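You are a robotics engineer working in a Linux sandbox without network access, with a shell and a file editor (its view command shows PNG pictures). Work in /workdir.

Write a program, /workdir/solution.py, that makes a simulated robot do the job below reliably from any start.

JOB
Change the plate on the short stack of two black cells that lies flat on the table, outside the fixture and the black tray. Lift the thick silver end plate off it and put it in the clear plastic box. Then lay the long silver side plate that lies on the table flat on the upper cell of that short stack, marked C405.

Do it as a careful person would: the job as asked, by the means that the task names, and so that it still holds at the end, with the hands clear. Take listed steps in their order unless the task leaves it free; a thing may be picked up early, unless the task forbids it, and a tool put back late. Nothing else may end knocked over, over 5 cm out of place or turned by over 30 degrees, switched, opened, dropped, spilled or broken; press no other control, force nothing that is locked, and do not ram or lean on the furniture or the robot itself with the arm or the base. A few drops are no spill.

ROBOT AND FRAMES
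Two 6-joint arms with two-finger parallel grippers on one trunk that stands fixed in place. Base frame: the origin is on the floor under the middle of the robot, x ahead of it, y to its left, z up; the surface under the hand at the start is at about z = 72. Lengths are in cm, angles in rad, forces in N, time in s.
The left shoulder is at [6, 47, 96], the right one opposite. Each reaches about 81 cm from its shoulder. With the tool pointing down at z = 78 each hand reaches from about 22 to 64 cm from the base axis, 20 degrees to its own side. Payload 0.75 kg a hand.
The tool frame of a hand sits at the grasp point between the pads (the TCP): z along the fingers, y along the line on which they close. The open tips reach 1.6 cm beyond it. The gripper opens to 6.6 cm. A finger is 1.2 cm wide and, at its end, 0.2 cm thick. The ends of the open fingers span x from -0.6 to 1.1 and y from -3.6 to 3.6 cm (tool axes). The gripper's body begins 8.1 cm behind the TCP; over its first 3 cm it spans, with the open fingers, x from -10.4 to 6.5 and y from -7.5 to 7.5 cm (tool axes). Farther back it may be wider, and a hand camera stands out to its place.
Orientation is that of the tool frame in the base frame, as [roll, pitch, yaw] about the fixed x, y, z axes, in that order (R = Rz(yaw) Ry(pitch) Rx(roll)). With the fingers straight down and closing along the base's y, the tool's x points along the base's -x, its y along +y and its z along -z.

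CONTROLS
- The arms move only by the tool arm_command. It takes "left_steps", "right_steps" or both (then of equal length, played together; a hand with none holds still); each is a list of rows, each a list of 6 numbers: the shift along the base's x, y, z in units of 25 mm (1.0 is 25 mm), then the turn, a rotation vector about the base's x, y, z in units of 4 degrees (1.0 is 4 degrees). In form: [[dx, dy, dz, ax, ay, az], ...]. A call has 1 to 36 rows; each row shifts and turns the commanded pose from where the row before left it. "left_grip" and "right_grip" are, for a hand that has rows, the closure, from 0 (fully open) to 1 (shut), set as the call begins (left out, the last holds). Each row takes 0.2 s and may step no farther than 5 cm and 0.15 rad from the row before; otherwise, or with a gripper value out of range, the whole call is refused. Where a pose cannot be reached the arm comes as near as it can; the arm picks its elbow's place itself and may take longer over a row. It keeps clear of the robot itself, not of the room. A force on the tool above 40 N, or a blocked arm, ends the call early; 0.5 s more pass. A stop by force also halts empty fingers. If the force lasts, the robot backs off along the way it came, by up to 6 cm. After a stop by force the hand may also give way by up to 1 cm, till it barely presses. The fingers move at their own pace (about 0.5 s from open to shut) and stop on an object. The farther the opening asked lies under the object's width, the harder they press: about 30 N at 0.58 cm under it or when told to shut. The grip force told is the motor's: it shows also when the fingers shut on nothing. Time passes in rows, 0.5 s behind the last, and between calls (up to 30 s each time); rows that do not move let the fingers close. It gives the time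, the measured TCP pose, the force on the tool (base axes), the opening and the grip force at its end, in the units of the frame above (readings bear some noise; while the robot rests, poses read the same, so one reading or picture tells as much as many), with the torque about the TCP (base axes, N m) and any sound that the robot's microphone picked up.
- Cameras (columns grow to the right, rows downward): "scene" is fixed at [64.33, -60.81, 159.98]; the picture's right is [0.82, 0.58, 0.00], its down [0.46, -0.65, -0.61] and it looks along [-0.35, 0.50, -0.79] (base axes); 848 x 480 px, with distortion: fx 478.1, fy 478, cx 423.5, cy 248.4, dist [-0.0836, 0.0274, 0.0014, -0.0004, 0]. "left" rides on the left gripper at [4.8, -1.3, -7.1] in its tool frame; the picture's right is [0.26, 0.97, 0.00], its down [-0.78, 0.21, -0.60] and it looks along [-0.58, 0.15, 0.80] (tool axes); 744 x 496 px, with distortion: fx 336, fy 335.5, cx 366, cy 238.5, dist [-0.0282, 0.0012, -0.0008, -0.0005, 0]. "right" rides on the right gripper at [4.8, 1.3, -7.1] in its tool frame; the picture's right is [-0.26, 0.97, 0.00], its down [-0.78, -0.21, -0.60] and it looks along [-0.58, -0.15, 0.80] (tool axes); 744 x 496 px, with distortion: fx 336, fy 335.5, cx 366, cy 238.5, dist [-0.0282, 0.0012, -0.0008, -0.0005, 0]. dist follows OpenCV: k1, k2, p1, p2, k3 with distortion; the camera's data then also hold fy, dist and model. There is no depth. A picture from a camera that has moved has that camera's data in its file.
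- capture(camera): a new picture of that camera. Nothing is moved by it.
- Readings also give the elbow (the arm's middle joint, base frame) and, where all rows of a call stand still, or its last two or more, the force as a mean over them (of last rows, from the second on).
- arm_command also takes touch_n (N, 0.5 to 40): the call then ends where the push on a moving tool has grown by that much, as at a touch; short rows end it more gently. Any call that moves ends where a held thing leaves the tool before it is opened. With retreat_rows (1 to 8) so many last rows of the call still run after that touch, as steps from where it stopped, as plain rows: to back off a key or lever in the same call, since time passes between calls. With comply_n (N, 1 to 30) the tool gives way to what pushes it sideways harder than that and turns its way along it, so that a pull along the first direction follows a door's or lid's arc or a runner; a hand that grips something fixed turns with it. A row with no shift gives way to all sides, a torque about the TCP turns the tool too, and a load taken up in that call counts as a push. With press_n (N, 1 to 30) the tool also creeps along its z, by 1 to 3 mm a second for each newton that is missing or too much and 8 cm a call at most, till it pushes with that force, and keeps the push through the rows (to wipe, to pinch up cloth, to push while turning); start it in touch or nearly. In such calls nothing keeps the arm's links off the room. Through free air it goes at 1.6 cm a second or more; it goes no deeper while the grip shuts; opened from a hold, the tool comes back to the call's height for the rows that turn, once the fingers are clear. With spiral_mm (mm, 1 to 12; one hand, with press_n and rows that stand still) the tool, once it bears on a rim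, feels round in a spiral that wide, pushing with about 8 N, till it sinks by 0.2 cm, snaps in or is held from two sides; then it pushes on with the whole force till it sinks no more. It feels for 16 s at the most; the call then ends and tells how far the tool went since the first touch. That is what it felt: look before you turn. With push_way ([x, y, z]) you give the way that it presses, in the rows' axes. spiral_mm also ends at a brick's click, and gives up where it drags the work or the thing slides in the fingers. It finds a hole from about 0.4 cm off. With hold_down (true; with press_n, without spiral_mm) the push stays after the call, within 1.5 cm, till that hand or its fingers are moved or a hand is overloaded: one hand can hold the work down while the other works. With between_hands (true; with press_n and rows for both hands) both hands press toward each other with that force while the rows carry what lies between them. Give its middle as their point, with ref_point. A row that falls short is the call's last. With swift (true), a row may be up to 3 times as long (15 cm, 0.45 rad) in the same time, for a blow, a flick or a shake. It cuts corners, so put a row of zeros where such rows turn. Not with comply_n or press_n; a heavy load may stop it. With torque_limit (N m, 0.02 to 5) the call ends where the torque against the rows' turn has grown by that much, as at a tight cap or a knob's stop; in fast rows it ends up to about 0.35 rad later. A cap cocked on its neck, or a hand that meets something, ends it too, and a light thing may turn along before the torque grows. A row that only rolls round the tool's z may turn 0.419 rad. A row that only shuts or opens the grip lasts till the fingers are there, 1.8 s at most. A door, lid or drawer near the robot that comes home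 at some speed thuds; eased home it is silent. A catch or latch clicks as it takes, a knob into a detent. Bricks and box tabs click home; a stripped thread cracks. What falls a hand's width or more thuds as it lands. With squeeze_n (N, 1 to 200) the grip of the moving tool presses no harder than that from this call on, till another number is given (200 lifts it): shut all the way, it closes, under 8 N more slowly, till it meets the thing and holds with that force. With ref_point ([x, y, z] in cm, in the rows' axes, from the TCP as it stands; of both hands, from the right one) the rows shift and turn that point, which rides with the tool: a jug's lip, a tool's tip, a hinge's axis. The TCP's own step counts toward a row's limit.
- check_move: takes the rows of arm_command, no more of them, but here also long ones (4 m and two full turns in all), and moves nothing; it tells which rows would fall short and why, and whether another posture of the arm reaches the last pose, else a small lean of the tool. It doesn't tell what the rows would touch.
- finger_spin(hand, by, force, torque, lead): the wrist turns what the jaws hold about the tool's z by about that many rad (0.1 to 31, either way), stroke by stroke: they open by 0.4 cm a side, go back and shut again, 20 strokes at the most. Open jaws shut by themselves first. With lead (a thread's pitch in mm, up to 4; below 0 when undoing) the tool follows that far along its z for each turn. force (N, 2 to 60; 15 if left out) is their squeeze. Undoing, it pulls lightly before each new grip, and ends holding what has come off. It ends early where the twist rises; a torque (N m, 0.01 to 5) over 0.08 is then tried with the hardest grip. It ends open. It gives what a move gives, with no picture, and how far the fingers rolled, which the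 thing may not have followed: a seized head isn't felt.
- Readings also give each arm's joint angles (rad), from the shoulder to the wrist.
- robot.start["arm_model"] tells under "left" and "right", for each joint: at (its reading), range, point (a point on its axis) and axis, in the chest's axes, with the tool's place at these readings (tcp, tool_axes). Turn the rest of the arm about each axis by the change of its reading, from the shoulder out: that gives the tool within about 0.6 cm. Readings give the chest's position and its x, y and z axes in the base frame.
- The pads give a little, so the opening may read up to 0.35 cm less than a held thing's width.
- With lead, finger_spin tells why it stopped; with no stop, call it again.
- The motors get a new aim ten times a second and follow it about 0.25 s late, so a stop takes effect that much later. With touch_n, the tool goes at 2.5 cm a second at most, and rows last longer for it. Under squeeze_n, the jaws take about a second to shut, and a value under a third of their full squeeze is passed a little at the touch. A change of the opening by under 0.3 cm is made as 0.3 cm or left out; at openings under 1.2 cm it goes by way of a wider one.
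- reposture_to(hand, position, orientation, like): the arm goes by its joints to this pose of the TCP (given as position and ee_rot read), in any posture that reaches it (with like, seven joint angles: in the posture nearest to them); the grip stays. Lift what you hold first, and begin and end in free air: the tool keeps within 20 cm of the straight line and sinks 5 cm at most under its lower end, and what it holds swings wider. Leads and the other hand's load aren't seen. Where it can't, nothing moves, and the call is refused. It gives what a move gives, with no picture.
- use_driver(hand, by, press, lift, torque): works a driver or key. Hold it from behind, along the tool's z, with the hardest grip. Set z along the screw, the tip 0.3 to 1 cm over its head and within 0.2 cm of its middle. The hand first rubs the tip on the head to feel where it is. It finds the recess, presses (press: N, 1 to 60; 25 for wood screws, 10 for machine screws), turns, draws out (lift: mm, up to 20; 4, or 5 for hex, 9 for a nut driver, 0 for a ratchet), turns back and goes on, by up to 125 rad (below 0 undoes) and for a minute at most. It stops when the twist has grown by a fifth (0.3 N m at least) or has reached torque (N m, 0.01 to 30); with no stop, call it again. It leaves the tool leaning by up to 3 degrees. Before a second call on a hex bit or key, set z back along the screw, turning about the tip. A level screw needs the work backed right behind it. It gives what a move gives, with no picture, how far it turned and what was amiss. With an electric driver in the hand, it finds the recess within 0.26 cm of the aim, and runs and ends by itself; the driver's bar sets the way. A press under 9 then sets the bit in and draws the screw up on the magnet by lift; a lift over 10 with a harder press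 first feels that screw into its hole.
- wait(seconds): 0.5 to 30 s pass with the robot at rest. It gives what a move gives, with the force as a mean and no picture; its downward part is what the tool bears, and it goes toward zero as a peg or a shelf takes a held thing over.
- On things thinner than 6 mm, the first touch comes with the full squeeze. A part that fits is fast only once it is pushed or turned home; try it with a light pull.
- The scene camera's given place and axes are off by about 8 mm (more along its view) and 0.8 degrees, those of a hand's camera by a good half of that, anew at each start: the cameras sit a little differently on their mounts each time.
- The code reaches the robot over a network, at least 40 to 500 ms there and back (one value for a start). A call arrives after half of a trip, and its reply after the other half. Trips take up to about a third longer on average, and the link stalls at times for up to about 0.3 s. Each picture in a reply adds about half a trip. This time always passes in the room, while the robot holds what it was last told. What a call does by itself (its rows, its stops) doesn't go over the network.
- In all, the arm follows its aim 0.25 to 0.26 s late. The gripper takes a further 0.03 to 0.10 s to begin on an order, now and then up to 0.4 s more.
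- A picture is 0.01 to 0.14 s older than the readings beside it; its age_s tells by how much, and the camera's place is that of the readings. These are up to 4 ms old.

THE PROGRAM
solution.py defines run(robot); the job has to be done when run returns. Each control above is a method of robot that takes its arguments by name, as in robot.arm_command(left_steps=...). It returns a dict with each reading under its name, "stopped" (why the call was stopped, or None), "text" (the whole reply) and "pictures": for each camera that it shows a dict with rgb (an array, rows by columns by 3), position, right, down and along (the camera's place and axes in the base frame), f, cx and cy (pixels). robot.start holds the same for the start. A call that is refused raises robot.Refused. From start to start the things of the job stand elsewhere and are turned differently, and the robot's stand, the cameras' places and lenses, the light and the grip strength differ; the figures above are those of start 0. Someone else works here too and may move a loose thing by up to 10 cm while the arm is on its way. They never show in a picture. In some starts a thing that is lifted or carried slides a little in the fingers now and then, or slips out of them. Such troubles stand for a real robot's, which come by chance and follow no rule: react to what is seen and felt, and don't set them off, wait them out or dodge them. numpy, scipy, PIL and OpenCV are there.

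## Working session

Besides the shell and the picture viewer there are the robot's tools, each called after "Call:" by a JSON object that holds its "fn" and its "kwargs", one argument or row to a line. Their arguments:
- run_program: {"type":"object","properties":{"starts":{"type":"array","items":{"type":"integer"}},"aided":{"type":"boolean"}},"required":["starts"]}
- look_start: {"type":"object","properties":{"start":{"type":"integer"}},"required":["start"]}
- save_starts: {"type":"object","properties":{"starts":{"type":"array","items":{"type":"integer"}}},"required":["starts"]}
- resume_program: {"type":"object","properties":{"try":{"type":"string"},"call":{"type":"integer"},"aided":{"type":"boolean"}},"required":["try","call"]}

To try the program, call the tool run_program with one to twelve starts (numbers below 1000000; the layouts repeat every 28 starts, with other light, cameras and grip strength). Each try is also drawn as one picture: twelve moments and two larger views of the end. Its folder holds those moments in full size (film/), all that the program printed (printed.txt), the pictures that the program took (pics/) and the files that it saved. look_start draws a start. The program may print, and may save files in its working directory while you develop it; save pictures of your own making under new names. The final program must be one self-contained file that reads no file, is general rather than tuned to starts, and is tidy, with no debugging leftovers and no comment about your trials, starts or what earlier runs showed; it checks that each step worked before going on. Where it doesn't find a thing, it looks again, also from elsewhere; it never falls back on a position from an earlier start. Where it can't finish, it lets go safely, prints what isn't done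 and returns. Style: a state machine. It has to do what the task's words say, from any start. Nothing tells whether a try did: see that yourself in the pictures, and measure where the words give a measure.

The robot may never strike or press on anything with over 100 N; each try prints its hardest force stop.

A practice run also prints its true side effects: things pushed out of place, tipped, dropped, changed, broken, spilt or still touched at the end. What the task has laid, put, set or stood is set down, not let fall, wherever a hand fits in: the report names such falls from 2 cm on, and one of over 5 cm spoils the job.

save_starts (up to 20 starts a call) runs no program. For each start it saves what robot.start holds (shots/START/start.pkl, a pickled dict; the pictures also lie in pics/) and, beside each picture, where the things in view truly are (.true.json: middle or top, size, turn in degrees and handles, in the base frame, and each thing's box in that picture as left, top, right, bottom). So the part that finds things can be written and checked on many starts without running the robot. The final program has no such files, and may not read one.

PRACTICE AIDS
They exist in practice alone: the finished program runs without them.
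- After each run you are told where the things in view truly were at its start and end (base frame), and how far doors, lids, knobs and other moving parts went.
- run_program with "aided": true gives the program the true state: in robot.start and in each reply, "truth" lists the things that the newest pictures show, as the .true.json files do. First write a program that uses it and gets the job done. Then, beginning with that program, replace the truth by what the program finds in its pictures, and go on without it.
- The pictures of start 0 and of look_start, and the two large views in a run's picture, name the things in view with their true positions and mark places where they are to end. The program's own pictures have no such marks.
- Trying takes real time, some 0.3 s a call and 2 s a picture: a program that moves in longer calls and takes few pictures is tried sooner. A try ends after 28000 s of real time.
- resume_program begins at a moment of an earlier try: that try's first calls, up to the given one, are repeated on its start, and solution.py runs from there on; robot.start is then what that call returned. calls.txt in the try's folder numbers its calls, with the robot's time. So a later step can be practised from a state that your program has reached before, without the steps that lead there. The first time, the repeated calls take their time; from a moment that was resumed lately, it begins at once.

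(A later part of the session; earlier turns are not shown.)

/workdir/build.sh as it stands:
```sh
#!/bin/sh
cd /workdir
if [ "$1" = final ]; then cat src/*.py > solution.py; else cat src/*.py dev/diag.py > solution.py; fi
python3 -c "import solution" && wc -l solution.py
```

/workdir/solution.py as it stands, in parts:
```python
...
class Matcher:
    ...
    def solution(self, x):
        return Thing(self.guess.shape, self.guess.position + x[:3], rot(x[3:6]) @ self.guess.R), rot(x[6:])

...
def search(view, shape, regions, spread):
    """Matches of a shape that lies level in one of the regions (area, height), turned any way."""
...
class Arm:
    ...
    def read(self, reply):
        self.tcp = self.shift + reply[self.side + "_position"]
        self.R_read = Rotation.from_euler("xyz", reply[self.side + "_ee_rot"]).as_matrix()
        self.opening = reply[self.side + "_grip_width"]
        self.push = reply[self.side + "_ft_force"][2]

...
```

Call:
{"fn": "run_program", "kwargs": {
  "starts": [106,117,118,119,120,121,122,123,124,125,126,127],
  "aided": true
}}

```text
start 106: the program ran to its end; ended at 401 s after 156 calls; force stops 0; side effects: none; picture: runs/047_start106/film.png
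truly, at the start (base frame, cm): end plate middle [59.8, -8.0, 82.0], turned -90.0 degrees; reject box middle [42.4, -33.6, 80.1], turned -4.0 degrees; side plate middle [65.7, 16.3, 72.8], turned -1.0 degrees; battery cell middle [58.0, -7.8, 78.7], turned 0.0 degrees; battery cell middle [58.0, -7.8, 74.2], turned 0.0 degrees
truly, at the end (base frame, cm): end plate middle [44.0, -33.2, 73.4], turned 174.0 degrees; reject box middle [42.4, -33.6, 80.1], turned -4.0 degrees; side plate middle [57.7, -6.9, 81.8], turned -5.0 degrees; battery cell middle [58.0, -7.8, 78.7], turned 0.0 degrees
truly, parts that move: red stop button slides from 0 (shut) to 8 (open) mm: 0 at the start, 0 to 0 on the way, 0 at the end; rear clamp switch turns from 0 (shut) to 90 (open) degrees: 0 at the start, 0 to 0 on the way, 0 at the end; front clamp switch turns from 0 (shut) to 90 (open) degrees: 0 at the start, 0 to 0 on the way, 0 at the end; side clamp switch turns from 0 (shut) to 90 (open) degrees: 0 at the start, 0 to 0 on the way, 0 at the end; tall yellow clamp slides from 0 (shut) to 20 (open) mm: 0 at the start, 0 to 0 on the way, 0 at the end; short yellow clamp slides from 0 (shut) to 20 (open) mm: 0 at the start, 0 to 0 on the way, 0 at the end; near black pusher slides from 0 (shut) to 20 (open) mm: 0 at the start, 0 to 0 on the way, 0 at the end; blue reset button slides from 0 (shut) to 4 (open) mm: -0 at the start, -0 to -0 on the way, -0 at the end
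Setback: the side plate isn't under the hand.
calls 156 pics 30 t 400.6 cpu 130 legs 4

start 117: the program ran to its end; ended at 298 s after 117 calls; force stops 0; side effects: none; picture: runs/047_start117/film.png
truly, at the start (base frame, cm): end plate middle [59.8, -3.0, 82.0], turned -90.0 degrees; reject box middle [34.8, -26.6, 80.1], turned -89.0 degrees; side plate middle [37.8, 24.3, 72.8], turned -103.0 degrees; battery cell middle [58.0, -2.8, 78.7], turned 0.0 degrees
truly, at the end (base frame, cm): end plate middle [38.9, -28.9, 73.4], turned 94.0 degrees; reject box middle [38.7, -25.7, 80.1], turned -86.0 degrees; side plate middle [57.5, -2.7, 81.8], turned -10.0 degrees; battery cell middle [58.0, -2.8, 78.7], turned 0.0 degrees
truly, parts that move: red stop button slides from 0 (shut) to 8 (open) mm: 0 at the start, 0 to 0 on the way, 0 at the end; rear clamp switch turns from 0 (shut) to 90 (open) degrees: 0 at the start, 0 to 0 on the way, 0 at the end; front clamp switch turns from 0 (shut) to 90 (open) degrees: 0 at the start, 0 to 0 on the way, 0 at the end; side clamp switch turns from 0 (shut) to 90 (open) degrees: 0 at the start, 0 to 0 on the way, 0 at the end; tall yellow clamp slides from 0 (shut) to 20 (open) mm: 0 at the start, 0 to 0 on the way, 0 at the end; short yellow clamp slides from 0 (shut) to 20 (open) mm: 0 at the start, 0 to 0 on the way, 0 at the end; near black pusher slides from 0 (shut) to 20 (open) mm: 0 at the start, 0 to 0 on the way, 0 at the end

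calls 117 pics 20 t 298.2 cpu 82 legs 3

start 118: the program ran to its end; ended at 345 s after 151 calls; force stops 0; side effects: none; picture: runs/047_start118/film.png
truly, at the start (base frame, cm): end plate middle [59.8, -8.0, 82.0], turned -90.0 degrees; reject box middle [43.0, -30.0, 80.1], turned 0.0 degrees; side plate middle [39.1, 17.2, 72.8], turned -122.0 degrees; battery cell middle [58.0, -7.8, 78.7], turned 0.0 degrees; battery cell middle [58.0, -7.8, 74.2], turned 0.0 degrees
truly, at the end (base frame, cm): end plate middle [45.1, -30.7, 73.4], turned 179.0 degrees; reject box middle [43.0, -30.0, 80.1], turned 0.0 degrees; side plate middle [58.1, -8.4, 81.8], turned 11.0 degrees; battery cell middle [58.0, -7.8, 78.7], turned 0.0 degrees
truly, parts that move: side clamp switch turns from 0 (shut) to 90 (open) degrees: 0 at the start, 0 to 0 on the way, 0 at the end; blue reset button slides from 0 (shut) to 4 (open) mm: -0 at the start, -0 to -0 on the way, -0 at the end; console power switch turns from 0 (shut) to 90 (open) degrees: 90 at the start, 90 to 90 on the way, 90 at the end; red stop button slides from 0 (shut) to 8 (open) mm: 0 at the start, 0 to 0 on the way, 0 at the end; rear clamp switch turns from 0 (shut) to 90 (open) degrees: 0 at the start, 0 to 0 on the way, 0 at the end; front clamp switch turns from 0 (shut) to 90 (open) degrees: 0 at the start, 0 to 0 on the way, 0 at the end; tall yellow clamp slides from 0 (shut) to 20 (open) mm: 0 at the start, 0 to 0 on the way, 0 at the end; short yellow clamp slides from 0 (shut) to 20 (open) mm: 0 at the start, 0 to 0 on the way, 0 at the end

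calls 151 pics 25 t 345.2 cpu 93 legs 4

start 119: the program ran to its end; ended at 307 s after 123 calls; force stops 0; side effects: none; picture: runs/047_start119/film.png
truly, at the start (base frame, cm): end plate middle [54.8, -8.0, 82.0], turned -90.0 degrees; reject box middle [38.0, -30.0, 80.1], turned 0.0 degrees; side plate middle [37.3, 14.3, 72.8], turned 127.0 degrees; battery cell middle [53.0, -7.8, 78.7], turned 0.0 degrees; battery cell middle [53.0, -7.8, 74.2], turned 0.0 degrees
truly, at the end (base frame, cm): end plate middle [40.6, -31.0, 73.4], turned 177.0 degrees; reject box middle [38.0, -30.0, 80.1], turned 0.0 degrees; side plate middle [53.2, -9.1, 81.8], turned 10.0 degrees; battery cell middle [53.0, -7.8, 78.7], turned 0.0 degrees
truly, parts that move: red stop button slides from 0 (shut) to 8 (open) mm: 0 at the start, 0 to 0 on the way, 0 at the end; blue reset button slides from 0 (shut) to 4 (open) mm: -0 at the start, -0 to -0 on the way, -0 at the end; console power switch turns from 0 (shut) to 90 (open) degrees: 90 at the start, 90 to 90 on the way, 90 at the end; rear clamp switch turns from 0 (shut) to 90 (open) degrees: 0 at the start, 0 to 0 on the way, 0 at the end; front clamp switch turns from 0 (shut) to 90 (open) degrees: 0 at the start, 0 to 0 on the way, 0 at the end; side clamp switch turns from 0 (shut) to 90 (open) degrees: 0 at the start, 0 to 0 on the way, 0 at the end; tall yellow clamp slides from 0 (shut) to 20 (open) mm: 0 at the start, 0 to 0 on the way, 0 at the end; short yellow clamp slides from 0 (shut) to 20 (open) mm: 0 at the start, 0 to 0 on the way, 0 at the end

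calls 123 pics 20 t 306.3 cpu 77 legs 3

start 120: the program ran to its end; ended at 320 s after 133 calls; force stops 0; side effects: none; picture: runs/047_start120/film.png
truly, at the start (base frame, cm): end plate middle [54.8, -8.0, 82.0], turned -90.0 degrees; reject box middle [38.0, -30.0, 80.1], turned 0.0 degrees; side plate middle [48.5, 23.9, 72.8], turned 137.0 degrees; battery cell middle [53.0, -7.8, 78.7], turned 0.0 degrees; battery cell middle [53.0, -7.8, 74.2], turned 0.0 degrees
truly, at the end (base frame, cm): end plate middle [38.1, -30.0, 73.4], turned 2.0 degrees; reject box middle [38.0, -30.0, 80.1], turned 0.0 degrees; side plate middle [52.3, -7.5, 81.8], turned -170.0 degrees; battery cell middle [53.0, -7.8, 78.7], turned 0.0 degrees
truly, parts that move: tall yellow clamp slides from 0 (shut) to 20 (open) mm: 0 at the start, 0 to 0 on the way, 0 at the end; short yellow clamp slides from 0 (shut) to 20 (open) mm: 0 at the start, 0 to 0 on the way, 0 at the end; near black pusher slides from 0 (shut) to 20 (open) mm: 0 at the start, 0 to 0 on the way, 0 at the end; red stop button slides from 0 (shut) to 8 (open) mm: 0 at the start, 0 to 0 on the way, 0 at the end; rear clamp switch turns from 0 (shut) to 90 (open) degrees: 0 at the start, 0 to 0 on the way, 0 at the end; front clamp switch turns from 0 (shut) to 90 (open) degrees: 0 at the start, 0 to 0 on the way, 0 at the end; side clamp switch turns from 0 (shut) to 90 (open) degrees: 0 at the start, 0 to 0 on the way, 0 at the end; console power switch turns from 0 (shut) to 90 (open) degrees: 90 at the start, 90 to 90 on the way, 90 at the end
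Setback: the side plate isn't under the hand.
calls 133 pics 23 t 319.4 cpu 91 legs 3

start 121: the program ran to its end; ended at 367 s after 151 calls; force stops 0; side effects: none; picture: runs/047_start121/film.png
truly, at the start (base frame, cm): end plate middle [54.8, -3.0, 82.0], turned -90.0 degrees; reject box middle [38.0, -25.0, 80.1], turned 0.0 degrees; side plate middle [35.4, 29.7, 72.8], turned 153.0 degrees; battery cell middle [53.0, -2.8, 78.7], turned 0.0 degrees; battery cell middle [53.0, -2.8, 74.2], turned 0.0 degrees
truly, at the end (base frame, cm): end plate middle [38.5, -24.8, 73.4], turned -178.0 degrees; reject box middle [38.0, -25.0, 80.1], turned 0.0 degrees; side plate middle [52.9, -3.7, 81.8], turned -7.0 degrees; battery cell middle [53.0, -2.8, 78.7], turned 0.0 degrees
truly, parts that move: tall yellow clamp slides from 0 (shut) to 20 (open) mm: 0 at the start, 0 to 0 on the way, 0 at the end; short yellow clamp slides from 0 (shut) to 20 (open) mm: 0 at the start, 0 to 0 on the way, 0 at the end; near black pusher slides from 0 (shut) to 20 (open) mm: 0 at the start, 0 to 0 on the way, 0 at the end; red stop button slides from 0 (shut) to 8 (open) mm: 0 at the start, 0 to 0 on the way, 0 at the end; rear clamp switch turns from 0 (shut) to 90 (open) degrees: 0 at the start, 0 to 0 on the way, 0 at the end; front clamp switch turns from 0 (shut) to 90 (open) degrees: 0 at the start, 0 to 0 on the way, 0 at the end; side clamp switch turns from 0 (shut) to 90 (open) degrees: 0 at the start, 0 to 0 on the way, 0 at the end; blue reset button slides from 0 (shut) to 4 (open) mm: -0 at the start, -0 to -0 on the way, -0 at the end
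Setback: the side plate isn't under the hand.
calls 151 pics 29 t 366.6 cpu 117 legs 4

start 122: the program ran to its end; ended at 257 s after 109 calls; force stops 1, the hardest at 40 N; side effects: none; picture: runs/047_start122/film.png
truly, at the start (base frame, cm): end plate middle [54.8, -3.0, 82.0], turned -90.0 degrees; reject box middle [38.0, -25.0, 80.1], turned 0.0 degrees; side plate middle [51.2, 24.1, 72.8], turned -171.0 degrees; battery cell middle [53.0, -2.8, 78.7], turned 0.0 degrees; battery cell middle [53.0, -2.8, 74.2], turned 0.0 degrees
truly, at the end (base frame, cm): end plate middle [39.4, -25.3, 73.4], turned 178.0 degrees; reject box middle [38.0, -25.0, 80.1], turned 0.0 degrees; side plate middle [52.8, -2.9, 81.8], turned 176.0 degrees; battery cell middle [53.0, -2.8, 78.7], turned 0.0 degrees
truly, parts that move: red stop button slides from 0 (shut) to 8 (open) mm: 0 at the start, 0 to 0 on the way, 0 at the end; blue reset button slides from 0 (shut) to 4 (open) mm: -0 at the start, -0 to -0 on the way, -0 at the end; console power switch turns from 0 (shut) to 90 (open) degrees: 90 at the start, 90 to 90 on the way, 90 at the end; rear clamp switch turns from 0 (shut) to 90 (open) degrees: 0 at the start, 0 to 0 on the way, 0 at the end; front clamp switch turns from 0 (shut) to 90 (open) degrees: 0 at the start, 0 to 0 on the way, 0 at the end; side clamp switch turns from 0 (shut) to 90 (open) degrees: 0 at the start, 0 to 0 on the way, 0 at the end; tall yellow clamp slides from 0 (shut) to 20 (open) mm: 0 at the start, 0 to 0 on the way, 0 at the end; short yellow clamp slides from 0 (shut) to 20 (open) mm: 0 at the start, 0 to 0 on the way, 0 at the end
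   STOP 51 stopped in row 27 (right hand): the force on the tool passed its limit at 40 N (the readin
calls 109 pics 20 t 256.2 cpu 74 legs 3

start 123: the program ran to its end; ended at 302 s after 113 calls; force stops 0; side effects: none; picture: runs/047_start123/film.png
truly, at the start (base frame, cm): end plate middle [49.8, -3.0, 82.0], turned -90.0 degrees; reject box middle [35.4, -29.0, 80.1], turned -10.0 degrees; side plate middle [34.6, 20.1, 72.8], turned -49.0 degrees; battery cell middle [48.0, -2.8, 78.7], turned 0.0 degrees; battery cell middle [48.0, -2.8, 74.2], turned 0.0 degrees
truly, at the end (base frame, cm): end plate middle [35.1, -29.1, 73.4], turned -9.0 degrees; reject box middle [35.4, -29.0, 80.1], turned -10.0 degrees; side plate middle [48.0, -2.6, 81.8], turned 177.0 degrees; battery cell middle [48.0, -2.8, 78.7], turned 0.0 degrees
truly, parts that move: tall yellow clamp slides from 0 (shut) to 20 (open) mm: 0 at the start, 0 to 0 on the way, 0 at the end; short yellow clamp slides from 0 (shut) to 20 (open) mm: 0 at the start, 0 to 0 on the way, 0 at the end; near black pusher slides from 0 (shut) to 20 (open) mm: 0 at the start, 0 to 0 on the way, 0 at the end; red stop button slides from 0 (shut) to 8 (open) mm: 0 at the start, 0 to 0 on the way, 0 at the end; rear clamp switch turns from 0 (shut) to 90 (open) degrees: 0 at the start, 0 to 0 on the way, 0 at the end; front clamp switch turns from 0 (shut) to 90 (open) degrees: 0 at the start, 0 to 0 on the way, 0 at the end; side clamp switch turns from 0 (shut) to 90 (open) degrees: 0 at the start, 0 to 0 on the way, 0 at the end; blue reset button slides from 0 (shut) to 4 (open) mm: -0 at the start, -0 to -0 on the way, -0 at the end
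Setback: the side plate isn't under the hand.
Setback: the hand doesn't settle over the side plate.
calls 113 pics 25 t 301.5 cpu 105 legs 2

start 124: the program ran to its end; ended at 299 s after 117 calls; force stops 0; side effects: none; picture: runs/047_start124/film.png
truly, at the start (base frame, cm): end plate middle [54.8, -3.0, 82.0], turned -90.0 degrees; reject box middle [34.9, -30.7, 80.1], turned -180.0 degrees; side plate middle [57.8, 30.0, 72.8], turned -159.0 degrees; battery cell middle [53.0, -2.8, 78.7], turned 0.0 degrees; battery cell middle [53.0, -2.8, 74.2], turned 0.0 degrees
truly, at the end (base frame, cm): end plate middle [35.1, -31.1, 73.4], turned -178.0 degrees; reject box middle [34.9, -30.7, 80.1], turned -180.0 degrees; side plate middle [53.2, -3.2, 81.8], turned 176.0 degrees; battery cell middle [53.0, -2.8, 78.7], turned 0.0 degrees
truly, parts that move: tall yellow clamp slides from 0 (shut) to 20 (open) mm: 0 at the start, 0 to 0 on the way, 0 at the end; short yellow clamp slides from 0 (shut) to 20 (open) mm: 0 at the start, 0 to 0 on the way, 0 at the end; near black pusher slides from 0 (shut) to 20 (open) mm: 0 at the start, 0 to 0 on the way, 0 at the end; red stop button slides from 0 (shut) to 8 (open) mm: 0 at the start, 0 to 0 on the way, 0 at the end; rear clamp switch turns from 0 (shut) to 90 (open) degrees: 0 at the start, 0 to 0 on the way, 0 at the end; front clamp switch turns from 0 (shut) to 90 (open) degrees: 0 at the start, 0 to 0 on the way, 0 at the end; side clamp switch turns from 0 (shut) to 90 (open) degrees: 0 at the start, 0 to 0 on the way, 0 at the end; blue reset button slides from 0 (shut) to 4 (open) mm: -0 at the start, -0 to -0 on the way, -0 at the end
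Setback: the side plate isn't under the hand.
calls 117 pics 23 t 298.5 cpu 99 legs 3

start 125: the program ran to its end; ended at 358 s after 139 calls; force stops 0; side effects: none; picture: runs/047_start125/film.png
truly, at the start (base frame, cm): end plate middle [59.8, -8.0, 82.0], turned -90.0 degrees; reject box middle [43.0, -30.0, 80.1], turned 0.0 degrees; side plate middle [57.7, 19.5, 72.8], turned 91.0 degrees; battery cell middle [58.0, -7.8, 78.7], turned 0.0 degrees
truly, at the end (base frame, cm): end plate middle [38.4, -33.1, 73.4], turned 177.0 degrees; reject box middle [37.7, -33.7, 80.1], turned 0.0 degrees; side plate middle [57.9, -7.8, 81.8], turned -1.0 degrees; battery cell middle [58.0, -7.8, 78.7], turned 0.0 degrees
truly, parts that move: tall yellow clamp slides from 0 (shut) to 20 (open) mm: 0 at the start, 0 to 0 on the way, 0 at the end; short yellow clamp slides from 0 (shut) to 20 (open) mm: 0 at the start, 0 to 0 on the way, 0 at the end; near black pusher slides from 0 (shut) to 20 (open) mm: 0 at the start, 0 to 0 on the way, 0 at the end; red stop button slides from 0 (shut) to 8 (open) mm: 0 at the start, 0 to 0 on the way, 0 at the end; rear clamp switch turns from 0 (shut) to 90 (open) degrees: 0 at the start, 0 to 0 on the way, 0 at the end; front clamp switch turns from 0 (shut) to 90 (open) degrees: 0 at the start, 0 to 0 on the way, 0 at the end; side clamp switch turns from 0 (shut) to 90 (open) degrees: 0 at the start, 0 to 0 on the way, 0 at the end; blue reset button slides from 0 (shut) to 4 (open) mm: -0 at the start, -0 to -0 on the way, -0 at the end

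calls 139 pics 24 t 357.8 cpu 97 legs 4

start 126: the program ran to its end; ended at 239 s after 99 calls; force stops 0; side effects: none; picture: runs/047_start126/film.png
truly, at the start (base frame, cm): end plate middle [49.8, -3.0, 82.0], turned -90.0 degrees; reject box middle [34.0, -30.2, 80.1], turned 1.0 degrees; side plate middle [33.4, 19.2, 72.8], turned 50.0 degrees; battery cell middle [48.0, -2.8, 78.7], turned 0.0 degrees; battery cell middle [48.0, -2.8, 74.2], turned 0.0 degrees; tall yellow clamp middle [76.1, -21.1, 91.9], slid to 0.0 (shut 0.0, open 2.0)
truly, at the end (base frame, cm): end plate middle [36.3, -29.2, 73.4], turned -176.0 degrees; reject box middle [34.0, -30.2, 80.1], turned 1.0 degrees; side plate middle [47.4, -2.9, 81.8], turned -179.0 degrees; battery cell middle [48.0, -2.8, 78.7], turned 0.0 degrees
truly, parts that move: tall yellow clamp slides from 0 (shut) to 20 (open) mm: 0 at the start, 0 to 0 on the way, 0 at the end; short yellow clamp slides from 0 (shut) to 20 (open) mm: 0 at the start, 0 to 0 on the way, 0 at the end; near black pusher slides from 0 (shut) to 20 (open) mm: 0 at the start, 0 to 0 on the way, 0 at the end; far black pusher slides from 0 (shut) to 12 (open) mm: 0 at the start, 0 to 0 on the way, 0 at the end; red stop button slides from 0 (shut) to 8 (open) mm: 0 at the start, 0 to 0 on the way, 0 at the end; rear clamp switch turns from 0 (shut) to 90 (open) degrees: 0 at the start, 0 to 0 on the way, 0 at the end; front clamp switch turns from 0 (shut) to 90 (open) degrees: 0 at the start, 0 to 0 on the way, 0 at the end; side clamp switch turns from 0 (shut) to 90 (open) degrees: 0 at the start, 0 to 0 on the way, 0 at the end
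Setback: the side plate isn't under the hand.
calls 99 pics 18 t 238.8 cpu 80 legs 2

start 127: the program ran to its end; ended at 278 s after 117 calls; force stops 0; side effects: none; picture: runs/047_start127/film.png
truly, at the start (base frame, cm): end plate middle [54.8, -3.0, 82.0], turned -90.0 degrees; reject box middle [38.0, -25.0, 80.1], turned 0.0 degrees; side plate middle [42.7, 20.7, 72.8], turned -73.0 degrees; battery cell middle [53.0, -2.8, 78.7], turned 0.0 degrees; battery cell middle [53.0, -2.8, 74.2], turned 0.0 degrees
truly, at the end (base frame, cm): end plate middle [37.9, -25.2, 73.4], turned 2.0 degrees; reject box middle [38.0, -25.0, 80.1], turned 0.0 degrees; side plate middle [52.5, -3.3, 81.8], turned -7.0 degrees; battery cell middle [53.0, -2.8, 78.7], turned 0.0 degrees
truly, parts that move: rear clamp switch turns from 0 (shut) to 90 (open) degrees: 0 at the start, 0 to 0 on the way, 0 at the end; front clamp switch turns from 0 (shut) to 90 (open) degrees: 0 at the start, 0 to 0 on the way, 0 at the end; side clamp switch turns from 0 (shut) to 90 (open) degrees: 0 at the start, 0 to 0 on the way, 0 at the end; blue reset button slides from 0 (shut) to 4 (open) mm: -0 at the start, -0 to -0 on the way, -0 at the end; console power switch turns from 0 (shut) to 90 (open) degrees: 90 at the start, 90 to 90 on the way, 90 at the end; red stop button slides from 0 (shut) to 8 (open) mm: 0 at the start, 0 to 0 on the way, 0 at the end; tall yellow clamp slides from 0 (shut) to 20 (open) mm: 0 at the start, 0 to 0 on the way, 0 at the end; short yellow clamp slides from 0 (shut) to 20 (open) mm: 0 at the start, 0 to 0 on the way, 0 at the end

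calls 117 pics 20 t 277.5 cpu 75 legs 3
```

```bash
cd /workdir; for s in 106 120 121 123 124 126; do echo "== $s"; grep -n -B9 -A7 "^Setback" runs/047_start$s/diag.txt | grep -v "mount\|shift" | cut -c1-150; done; echo == 122; grep -n -B8 -A6 "STOP" runs/047_start122/diag.txt | cut -c1-170
```

```text
== 106
72-    #15 box q0.54 s0.88 err [ 0.1 -0.1 -0.2] -1
73-    #15 side plate q0.39 s0.94 err [ 0.2 -0.2 -1.2] -0
75-    #16 side plate q0.63 s1.00 err [-0.1 -0.8  0.2] -1
77-[hover] call 75 t 202
79-    #17 side plate q0.64 s0.45 err [-0.2 -2.7 -0.1] -2
81:Setback: the side plate isn't under the hand.
82-[recover] call 78 t 215
83-[survey] call 78 t 215
84-    #18 end plate q0.46 s1.00 err [-0.3  0.9 -1.6] 1
85-    #18 stack q0.66 s1.00 err [ 0.1  0.1 -1. ] -0
86-    #18 box q0.53 s0.88 err [ 0.1 -0.1 -0.2] -1
87-    #18 side plate q0.45 s1.00 err [ 0.2  0.  -1.4] -1
88-[choose] call 82 t 228
== 120
73-    #14 box q0.60 s0.55 err [-0.9  0.9  1.1] -0
74-    #14 side plate q0.73 s1.00 err [-0.7  0.7  1.2] 0
76-    #15 side plate q0.62 s0.96 err [-1.1 -0.4 -0. ] 1
78-[hover] call 84 t 193
80-    #16 side plate q0.64 s0.44 err [-0.1  0.9  0.1] -2
82:Setback: the side plate isn't under the hand.
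83-[recover] call 88 t 210
84-[survey] call 88 t 210
85-    #17 end plate q0.34 s1.00 err [-1.   0.5  0.4] 0
86-    #17 stack q0.63 s1.00 err [-0.8  0.4  0. ] 0
87-    #17 box q0.56 s0.87 err [-0.9  1.1  1.5] -0
88-    #17 side plate q0.74 s1.00 err [-0.9  0.7  1.2] -0
89-[choose] call 93 t 222
== 121
68-    #14 box q0.54 s0.88 err [ 1.  -0.1  0.7] -0
69-    #14 side plate q0.54 s1.00 err [ 1.2  1.1 -0.4] -0
71-    #15 side plate q0.63 s0.95 err [1.  0.2 0.6] -1
73-[hover] call 75 t 184
75-    #16 side plate q0.58 s0.57 err [ 0.7  0.7 -0.2] 0
77:Setback: the side plate isn't under the hand.
78-[recover] call 78 t 197
79-[survey] call 78 t 197
80-    #17 end plate q0.42 s1.00 err [ 0.9  0.6 -0.4] -1
81-    #17 stack q0.66 s1.00 err [ 1.2  0.4 -0.1] -0
82-    #17 box q0.55 s0.88 err [ 1.  -0.1  0.7] -0
83-    #17 side plate q0.48 s1.00 err [ 1.4 -0.2  0.3] -0
84-[choose] call 81 t 206
== 123
44-    #9 side plate q0.60 s0.97 err [-0.4 -0.7  0.3] -5
46-[hover] call 44 t 107
48-    #10 side plate q0.56 s0.40 err [-2.1 -2.5 -0.1] 2
51-    #11 side plate q0.62 s0.41 err [-1.3 -2.  -0.1] 1
53:Setback: the side plate isn't under the hand.
54-[recover] call 50 t 128
55-[survey] call 50 t 128
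56-    #12 end plate q0.48 s1.00 err [-0.5 -0.7 -0.1] -0
57-    #12 stack q0.78 s1.00 err [-0.3 -0.4  0. ] -0
58-    #12 box q0.58 s1.00 err [ 0.1 -0.2  1.6] -1
59-    #12 side plate q0.74 s1.00 err [-0.1 -0.4  0.3] -0
60-[choose] call 53 t 135
--
77-    plan left c3.1 carry grip [ 0.4 -5.3] pick [42.2 30.1 72.2] [125.  -0.   0.] place [33.2 22.3 72.2] [-120.    0.    0.] reach [39.2 39. ]
79-    #17 side plate q0.63 s0.49 err [-0.8 -0.1  0.3] -4
81-    plan left c1.6 carry grip [0.4 5.3] pick [33.5 24.  72.2] [125.  40.   0.] place [48.1  1.9 81.2] [-0. 40.  0.] reach [49.6 53.6]
83-    #18 side plate q0.58 s0.40 err [ 0.   0.1 -0.3] 1
85-    plan left c3.1 carry grip [ 0.4 -5.3] pick [42.2 30.1 72.2] [125.  -0.   0.] place [33.2 22.3 72.2] [-120.    0.    0.] reach [39.2 39. ]
86:Setback: the hand doesn't settle over the side plate.
87-[recover] call 72 t 193
88-[survey] call 72 t 193
89-    #19 end plate q0.48 s1.00 err [-0.5 -0.7 -0.1] -0
90-    #19 stack q0.78 s1.00 err [-0.3 -0.4  0. ] -0
91-    #19 box q0.58 s1.00 err [ 0.1 -0.2  1.6] -1
92-    #19 side plate q0.73 s1.00 err [-0.1 -0.3  0.3] -0
93-[choose] call 77 t 210
== 124
68-[approach] call 68 t 161
69-    #14 box q0.50 s0.87 err [2.1 0.5 2. ] 0
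70-    #14 side plate q0.71 s0.83 err [ 1.3 -1.1 -0.5] -0
72-    #15 side plate q0.69 s0.91 err [-0.4 -0.   0.2] 2
74-[hover] call 74 t 187
76-    #16 side plate NONE q0.31
77:Setback: the side plate isn't under the hand.
78-[recover] call 77 t 202
79-[survey] call 77 t 202
80-    #17 end plate NONE q0.27
81-    #17 stack q0.65 s1.00 err [ 1.4 -1.  -0.2] -0
82-    #17 box q0.51 s0.87 err [2.  0.3 1.9] -0
83-    #17 side plate q0.73 s1.00 err [ 1.4 -1.  -0.1] -0
84-[choose] call 81 t 214
== 126
41-    #8 box q0.61 s0.81 err [-0.7  0.2 -0.4] -0
42-    #8 side plate q0.74 s0.58 err [-0.6 -0.1  1. ] 1
44-    #9 side plate q0.66 s1.00 err [ 0.5 -0.5  0.4] 7
46-[hover] call 47 t 108
48-    #10 side plate q0.63 s0.62 err [ 1.1 -0.2  0.8] 3
50:Setback: the side plate isn't under the hand.
51-[recover] call 50 t 126
52-[survey] call 50 t 126
53-    #11 end plate q0.46 s1.00 err [-0.6 -0.  -2. ] 0
54-    #11 stack q0.55 s1.00 err [-0.7  0.  -0.4] -1
55-    #11 box q0.61 s0.82 err [-0.7  0.2 -0.4] -0
56-    #11 side plate q0.73 s1.00 err [-0.5 -0.1  0. ] -0
57-[choose] call 54 t 136
== 122
41-    shift [-1.6 -0.3  0.6] twist [ 1.8 -2.   3.9] 
42-[grasp] call 40 t 104
43-    lowered: off [0.3 0.1 0.2] [ 0.4  0.7 -0.6]
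44-    shut 0.59
45-    #11 box q0.58 s0.66 err [-1.6 -0.   1.6] -0
46-    #11 end plate q0.54 s0.42 err [-1.7 -0.9  0.3] -0
47-    route ['[ 38.8 -25.7  77.1] [-0. 35.  0.]'] 3 from [43.6 -0.9 83.2] [33. 35.  0.] R 50.3
48-[lift] call 49 t 119
49:   STOP 51 stopped in row 27 (right hand): the force on the tool passed its limit at 40 N (the readin
50-[carry] call 53 t 133
51-[aim] call 56 t 141
52-    shift [-2.3 -0.1  0.6] twist [ 1.8 -2.   3.9] 
53-    load q0.42 err [-1.8 -0.9  1.5] -2 true tilt 6
54-    #12 box q0.61 s0.71 err [-1.6  0.   1.7] 0
55-    route ['[ 38.7 -25.7  77.1] [-2. 35.  0.]'] 2 from [ 34.  -25.9  96.5] [-2. 36.  2.] R 33.0
```

```bash
cd /workdir; for s in 120 121 123 126 106; do echo "== $s"; grep -n -B8 -m1 "^Setback" runs/047_start$s/diag.txt | cut -c1-150; grep "shift" runs/047_start$s/diag.txt | tail -8 | tr '\n' ';' | tr -s ' '; echo; done; grep -c REJECTED runs/04*/diag.txt | grep -v ":0"
```

```text
== 120
74-    #14 side plate q0.73 s1.00 err [-0.7  0.7  1.2] 0
75-    mount q0.79 [ 0.94 -0.02 -1.16]
76-    #15 side plate q0.62 s0.96 err [-1.1 -0.4 -0. ] 1
77-    shift [-0.8  1.5 -0.2] twist [ 3.6  0.4 -6.3] 
78-[hover] call 84 t 193
79-    mount q0.77 [ 0.86 -0.09 -1.11]
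80-    #16 side plate q0.64 s0.44 err [-0.1  0.9  0.1] -2
81-    shift [-0.8  1.5 -0.4] twist [ 3.6  1.5 -6.3] 
82:Setback: the side plate isn't under the hand.
 shift [-0.4 0.6 -0.3] twist [ 2.2 -0.6 0.1] ; shift [-0.7 0.2 -0. ] twist [ 1.1 0.4 -0.4] ; shift [-0.9 0.6 -0. ] twist [ 1.1 0.4 -0.4] ; shift [-0.8 1.5 -0.2] twist [ 3.6 0.4 -6.3] ; shift [-0.8 1.5 -0.4] twist [ 3.6 1.5 -6.3] ; shift [-1. 1.3 -0.3] twist [ 3.6 0.1 -6.4] ; shift [-1.4 1.4 -0.3] twist [ 3.7 0.1 -6.8] ; shift [-0.5 1.2 -0.3] twist [ 3.7 0.1 -6.8] ;
== 121
69-    #14 side plate q0.54 s1.00 err [ 1.2  1.1 -0.4] -0
70-    mount q0.85 [ 0.36 -0.13 -0.27]
71-    #15 side plate q0.63 s0.95 err [1.  0.2 0.6] -1
72-    shift [ 1.4  0.4 -0.3] twist [-1.7 -0.6  2. ] 
73-[hover] call 75 t 184
74-    mount q0.87 [ 0.41 -0.12 -0.23]
75-    #16 side plate q0.58 s0.57 err [ 0.7  0.7 -0.2] 0
76-    shift [ 1.4  0.4 -0.1] twist [-0.7  0.   2. ] 
77:Setback: the side plate isn't under the hand.
 shift [ 1.4 0.4 -0.3] twist [-1.7 -0.6 2. ] ; shift [ 1.4 0.4 -0.1] twist [-0.7 0. 2. ] ; shift [ 1.5 0.2 -0.5] twist [-1.9 -0.6 1.9] ; shift [ 1.7 0. -0.1] twist [-1.1 0.3 2.2] ; shift [ 1.3 0.3 -0.1] twist [-1.1 0.3 2.2] ; shift [ 1.5 0.5 -0.5] twist [-1.3 0.6 1.8] ; shift [ 1. 0.3 -0.2] twist [0.5 1.4 2.2] ; shift [ 0.8 0.4 -0.2] twist [0.5 1.4 2.2] ;
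== 123
45-    shift [-0.6 -0.2 -0.3] twist [ 4.5  0.5 -5.1] 
46-[hover] call 44 t 107
47-    mount q0.86 [-0.03 -0.35 -0.24]
48-    #10 side plate q0.56 s0.40 err [-2.1 -2.5 -0.1] 2
49-    shift [-1.1 -1.5 -0.2] twist [ 3.9  1.  -7.8] 
50-    mount q0.83 [-0.09 -0.33 -0.25]
51-    #11 side plate q0.62 s0.41 err [-1.3 -2.  -0.1] 1
52-    shift [-1.1 -1.5 -0.1] twist [ 3.6  0.9 -7.8] 
53:Setback: the side plate isn't under the hand.
 shift [-0.6 0.2 0.1] twist [-2.7 1.5 -3.6] ; shift [-0.4 0.4 -0.1] twist [-2. 0.2 -6.6] ; shift [-0.6 0.3 0.2] twist [-3.9 -0.2 -3.5] ; shift [-0.3 0.4 -0.1] twist [-2.1 0.1 -6.8] ; shift [-0.7 0.3 0.2] twist [-3.8 -0.2 -3.5] ; shift [-0.9 -0.6 -0.1] twist [ 3.7 -2. -4.9] ; shift [-1.1 -0.6 0.5] twist [ 0.7 1.2 -7.4] ; shift [-0.4 1. 0.5] twist [ 0.7 1.2 -7.4] ;
== 126
42-    #8 side plate q0.74 s0.58 err [-0.6 -0.1  1. ] 1
43-    mount q0.75 [-0.37  0.22 -0.4 ]
44-    #9 side plate q0.66 s1.00 err [ 0.5 -0.5  0.4] 7
45-    shift [-0.1 -0.1 -0.4] twist [0.8 5.9 6.2] 
46-[hover] call 47 t 108
47-    mount q0.81 [-0.36  0.14 -0.35]
48-    #10 side plate q0.63 s0.62 err [ 1.1 -0.2  0.8] 3
49-    shift [-0.1 -0.1 -1.1] twist [2.  4.9 5.3] 
50:Setback: the side plate isn't under the hand.
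 shift [-0.8 -0.1 -0.2] twist [-2.6 1.8 2.1] ; shift [ 0.3 -0.5 -0.2] twist [-2.6 1.8 2.1] ; shift [-0.1 -0.1 -0.4] twist [0.8 5.9 6.2] ; shift [-0.1 -0.1 -1.1] twist [2. 4.9 5.3] ; shift [ 0.2 -0.4 -0.5] twist [0. 5.8 6.5] ; shift [-1.8 0.1 -1.2] twist [3.1 5.6 7.1] ; shift [-1.9 -0.2 -1.3] twist [3.1 5.3 7.4] ; shift [-0.1 -1.6 -1.3] twist [3.1 5.3 7.4] ;
== 106
73-    #15 side plate q0.39 s0.94 err [ 0.2 -0.2 -1.2] -0
74-    mount q0.79 [ 0.09 -0.04 -0.52]
75-    #16 side plate q0.63 s1.00 err [-0.1 -0.8  0.2] -1
76-    shift [ 0.2 -1.5 -0.4] twist [0.7 3.  1.2] 
77-[hover] call 75 t 202
78-    mount q0.82 [ 0.06 -0.03 -0.46]
79-    #17 side plate q0.64 s0.45 err [-0.2 -2.7 -0.1] -2
80-    shift [ 0.2 -1.5 -0.4] twist [1.  2.3 1. ] 
81:Setback: the side plate isn't under the hand.
 shift [ 0.2 -1.5 -0.4] twist [0.7 3. 1.2] ; shift [ 0.2 -1.5 -0.4] twist [1. 2.3 1. ] ; shift [ 0.3 -1.8 -0.4] twist [2.1 2.3 2. ] ; shift [ 0.6 -0.6 -0.5] twist [-0.5 2. 0.3] ; shift [ 0.8 -0.6 -0.5] twist [-0.5 2. 0.3] ; shift [ 0.4 -0.9 0.1] twist [-0.7 0.6 6.6] ; shift [ 0.7 -1.5 0. ] twist [-0.1 1.5 6.6] ; shift [ 0.3 -1.6 0. ] twist [-0.1 1.5 6.6] ;
runs/044_start98/diag.txt:14
runs/045_start98/diag.txt:6
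```

```bash
cd /workdir; ./build.sh final; awk 'length>120' solution.py | wc -l; python3 - <<'EOF'
import ast,re,collections
src=open('/workdir/solution.py').read(); t=ast.parse(src)
names=collections.Counter(re.findall(r'[A-Za-z_]\w*',src))
defs=set()
for n in ast.walk(t):
    if isinstance(n,(ast.FunctionDef,ast.ClassDef)): defs.add(n.name)
    if isinstance(n,ast.Name) and isinstance(n.ctx,ast.Store): defs.add(n.id)
    if isinstance(n,ast.Attribute) and isinstance(n.ctx,ast.Store): defs.add(n.attr)
    if isinstance(n,(ast.Import,ast.ImportFrom)): defs|={(a.asname or a.name) for a in n.names}
print('used once:',[d for d in defs if names[d]<2])
print([l for l in src.split('\n') if re.search(r'truth|open\(|pickle|trial|earlier|debug|start \d|imwrite|TODO',l)])
EOF
grep -n "print(" solution.py; cp solution.py dev/solution_048.py; md5sum solution.py
```

```text
1532 solution.py
0
used once: []
[]
1075:                print(f"Setback: {setback}.")
1515:        print("The end plate is in the box and the side plate lies on the stack.")
1517:            print(f"Not done as asked: the {shape.name} slipped and fell into its place instead of being set down.")
1526:            print("Not done: the end plate isn't in the box.")
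1528:            print("Not done: the side plate isn't laid on the stack.")
df35588968e2693105bedab7dcd695b0  solution.py
```

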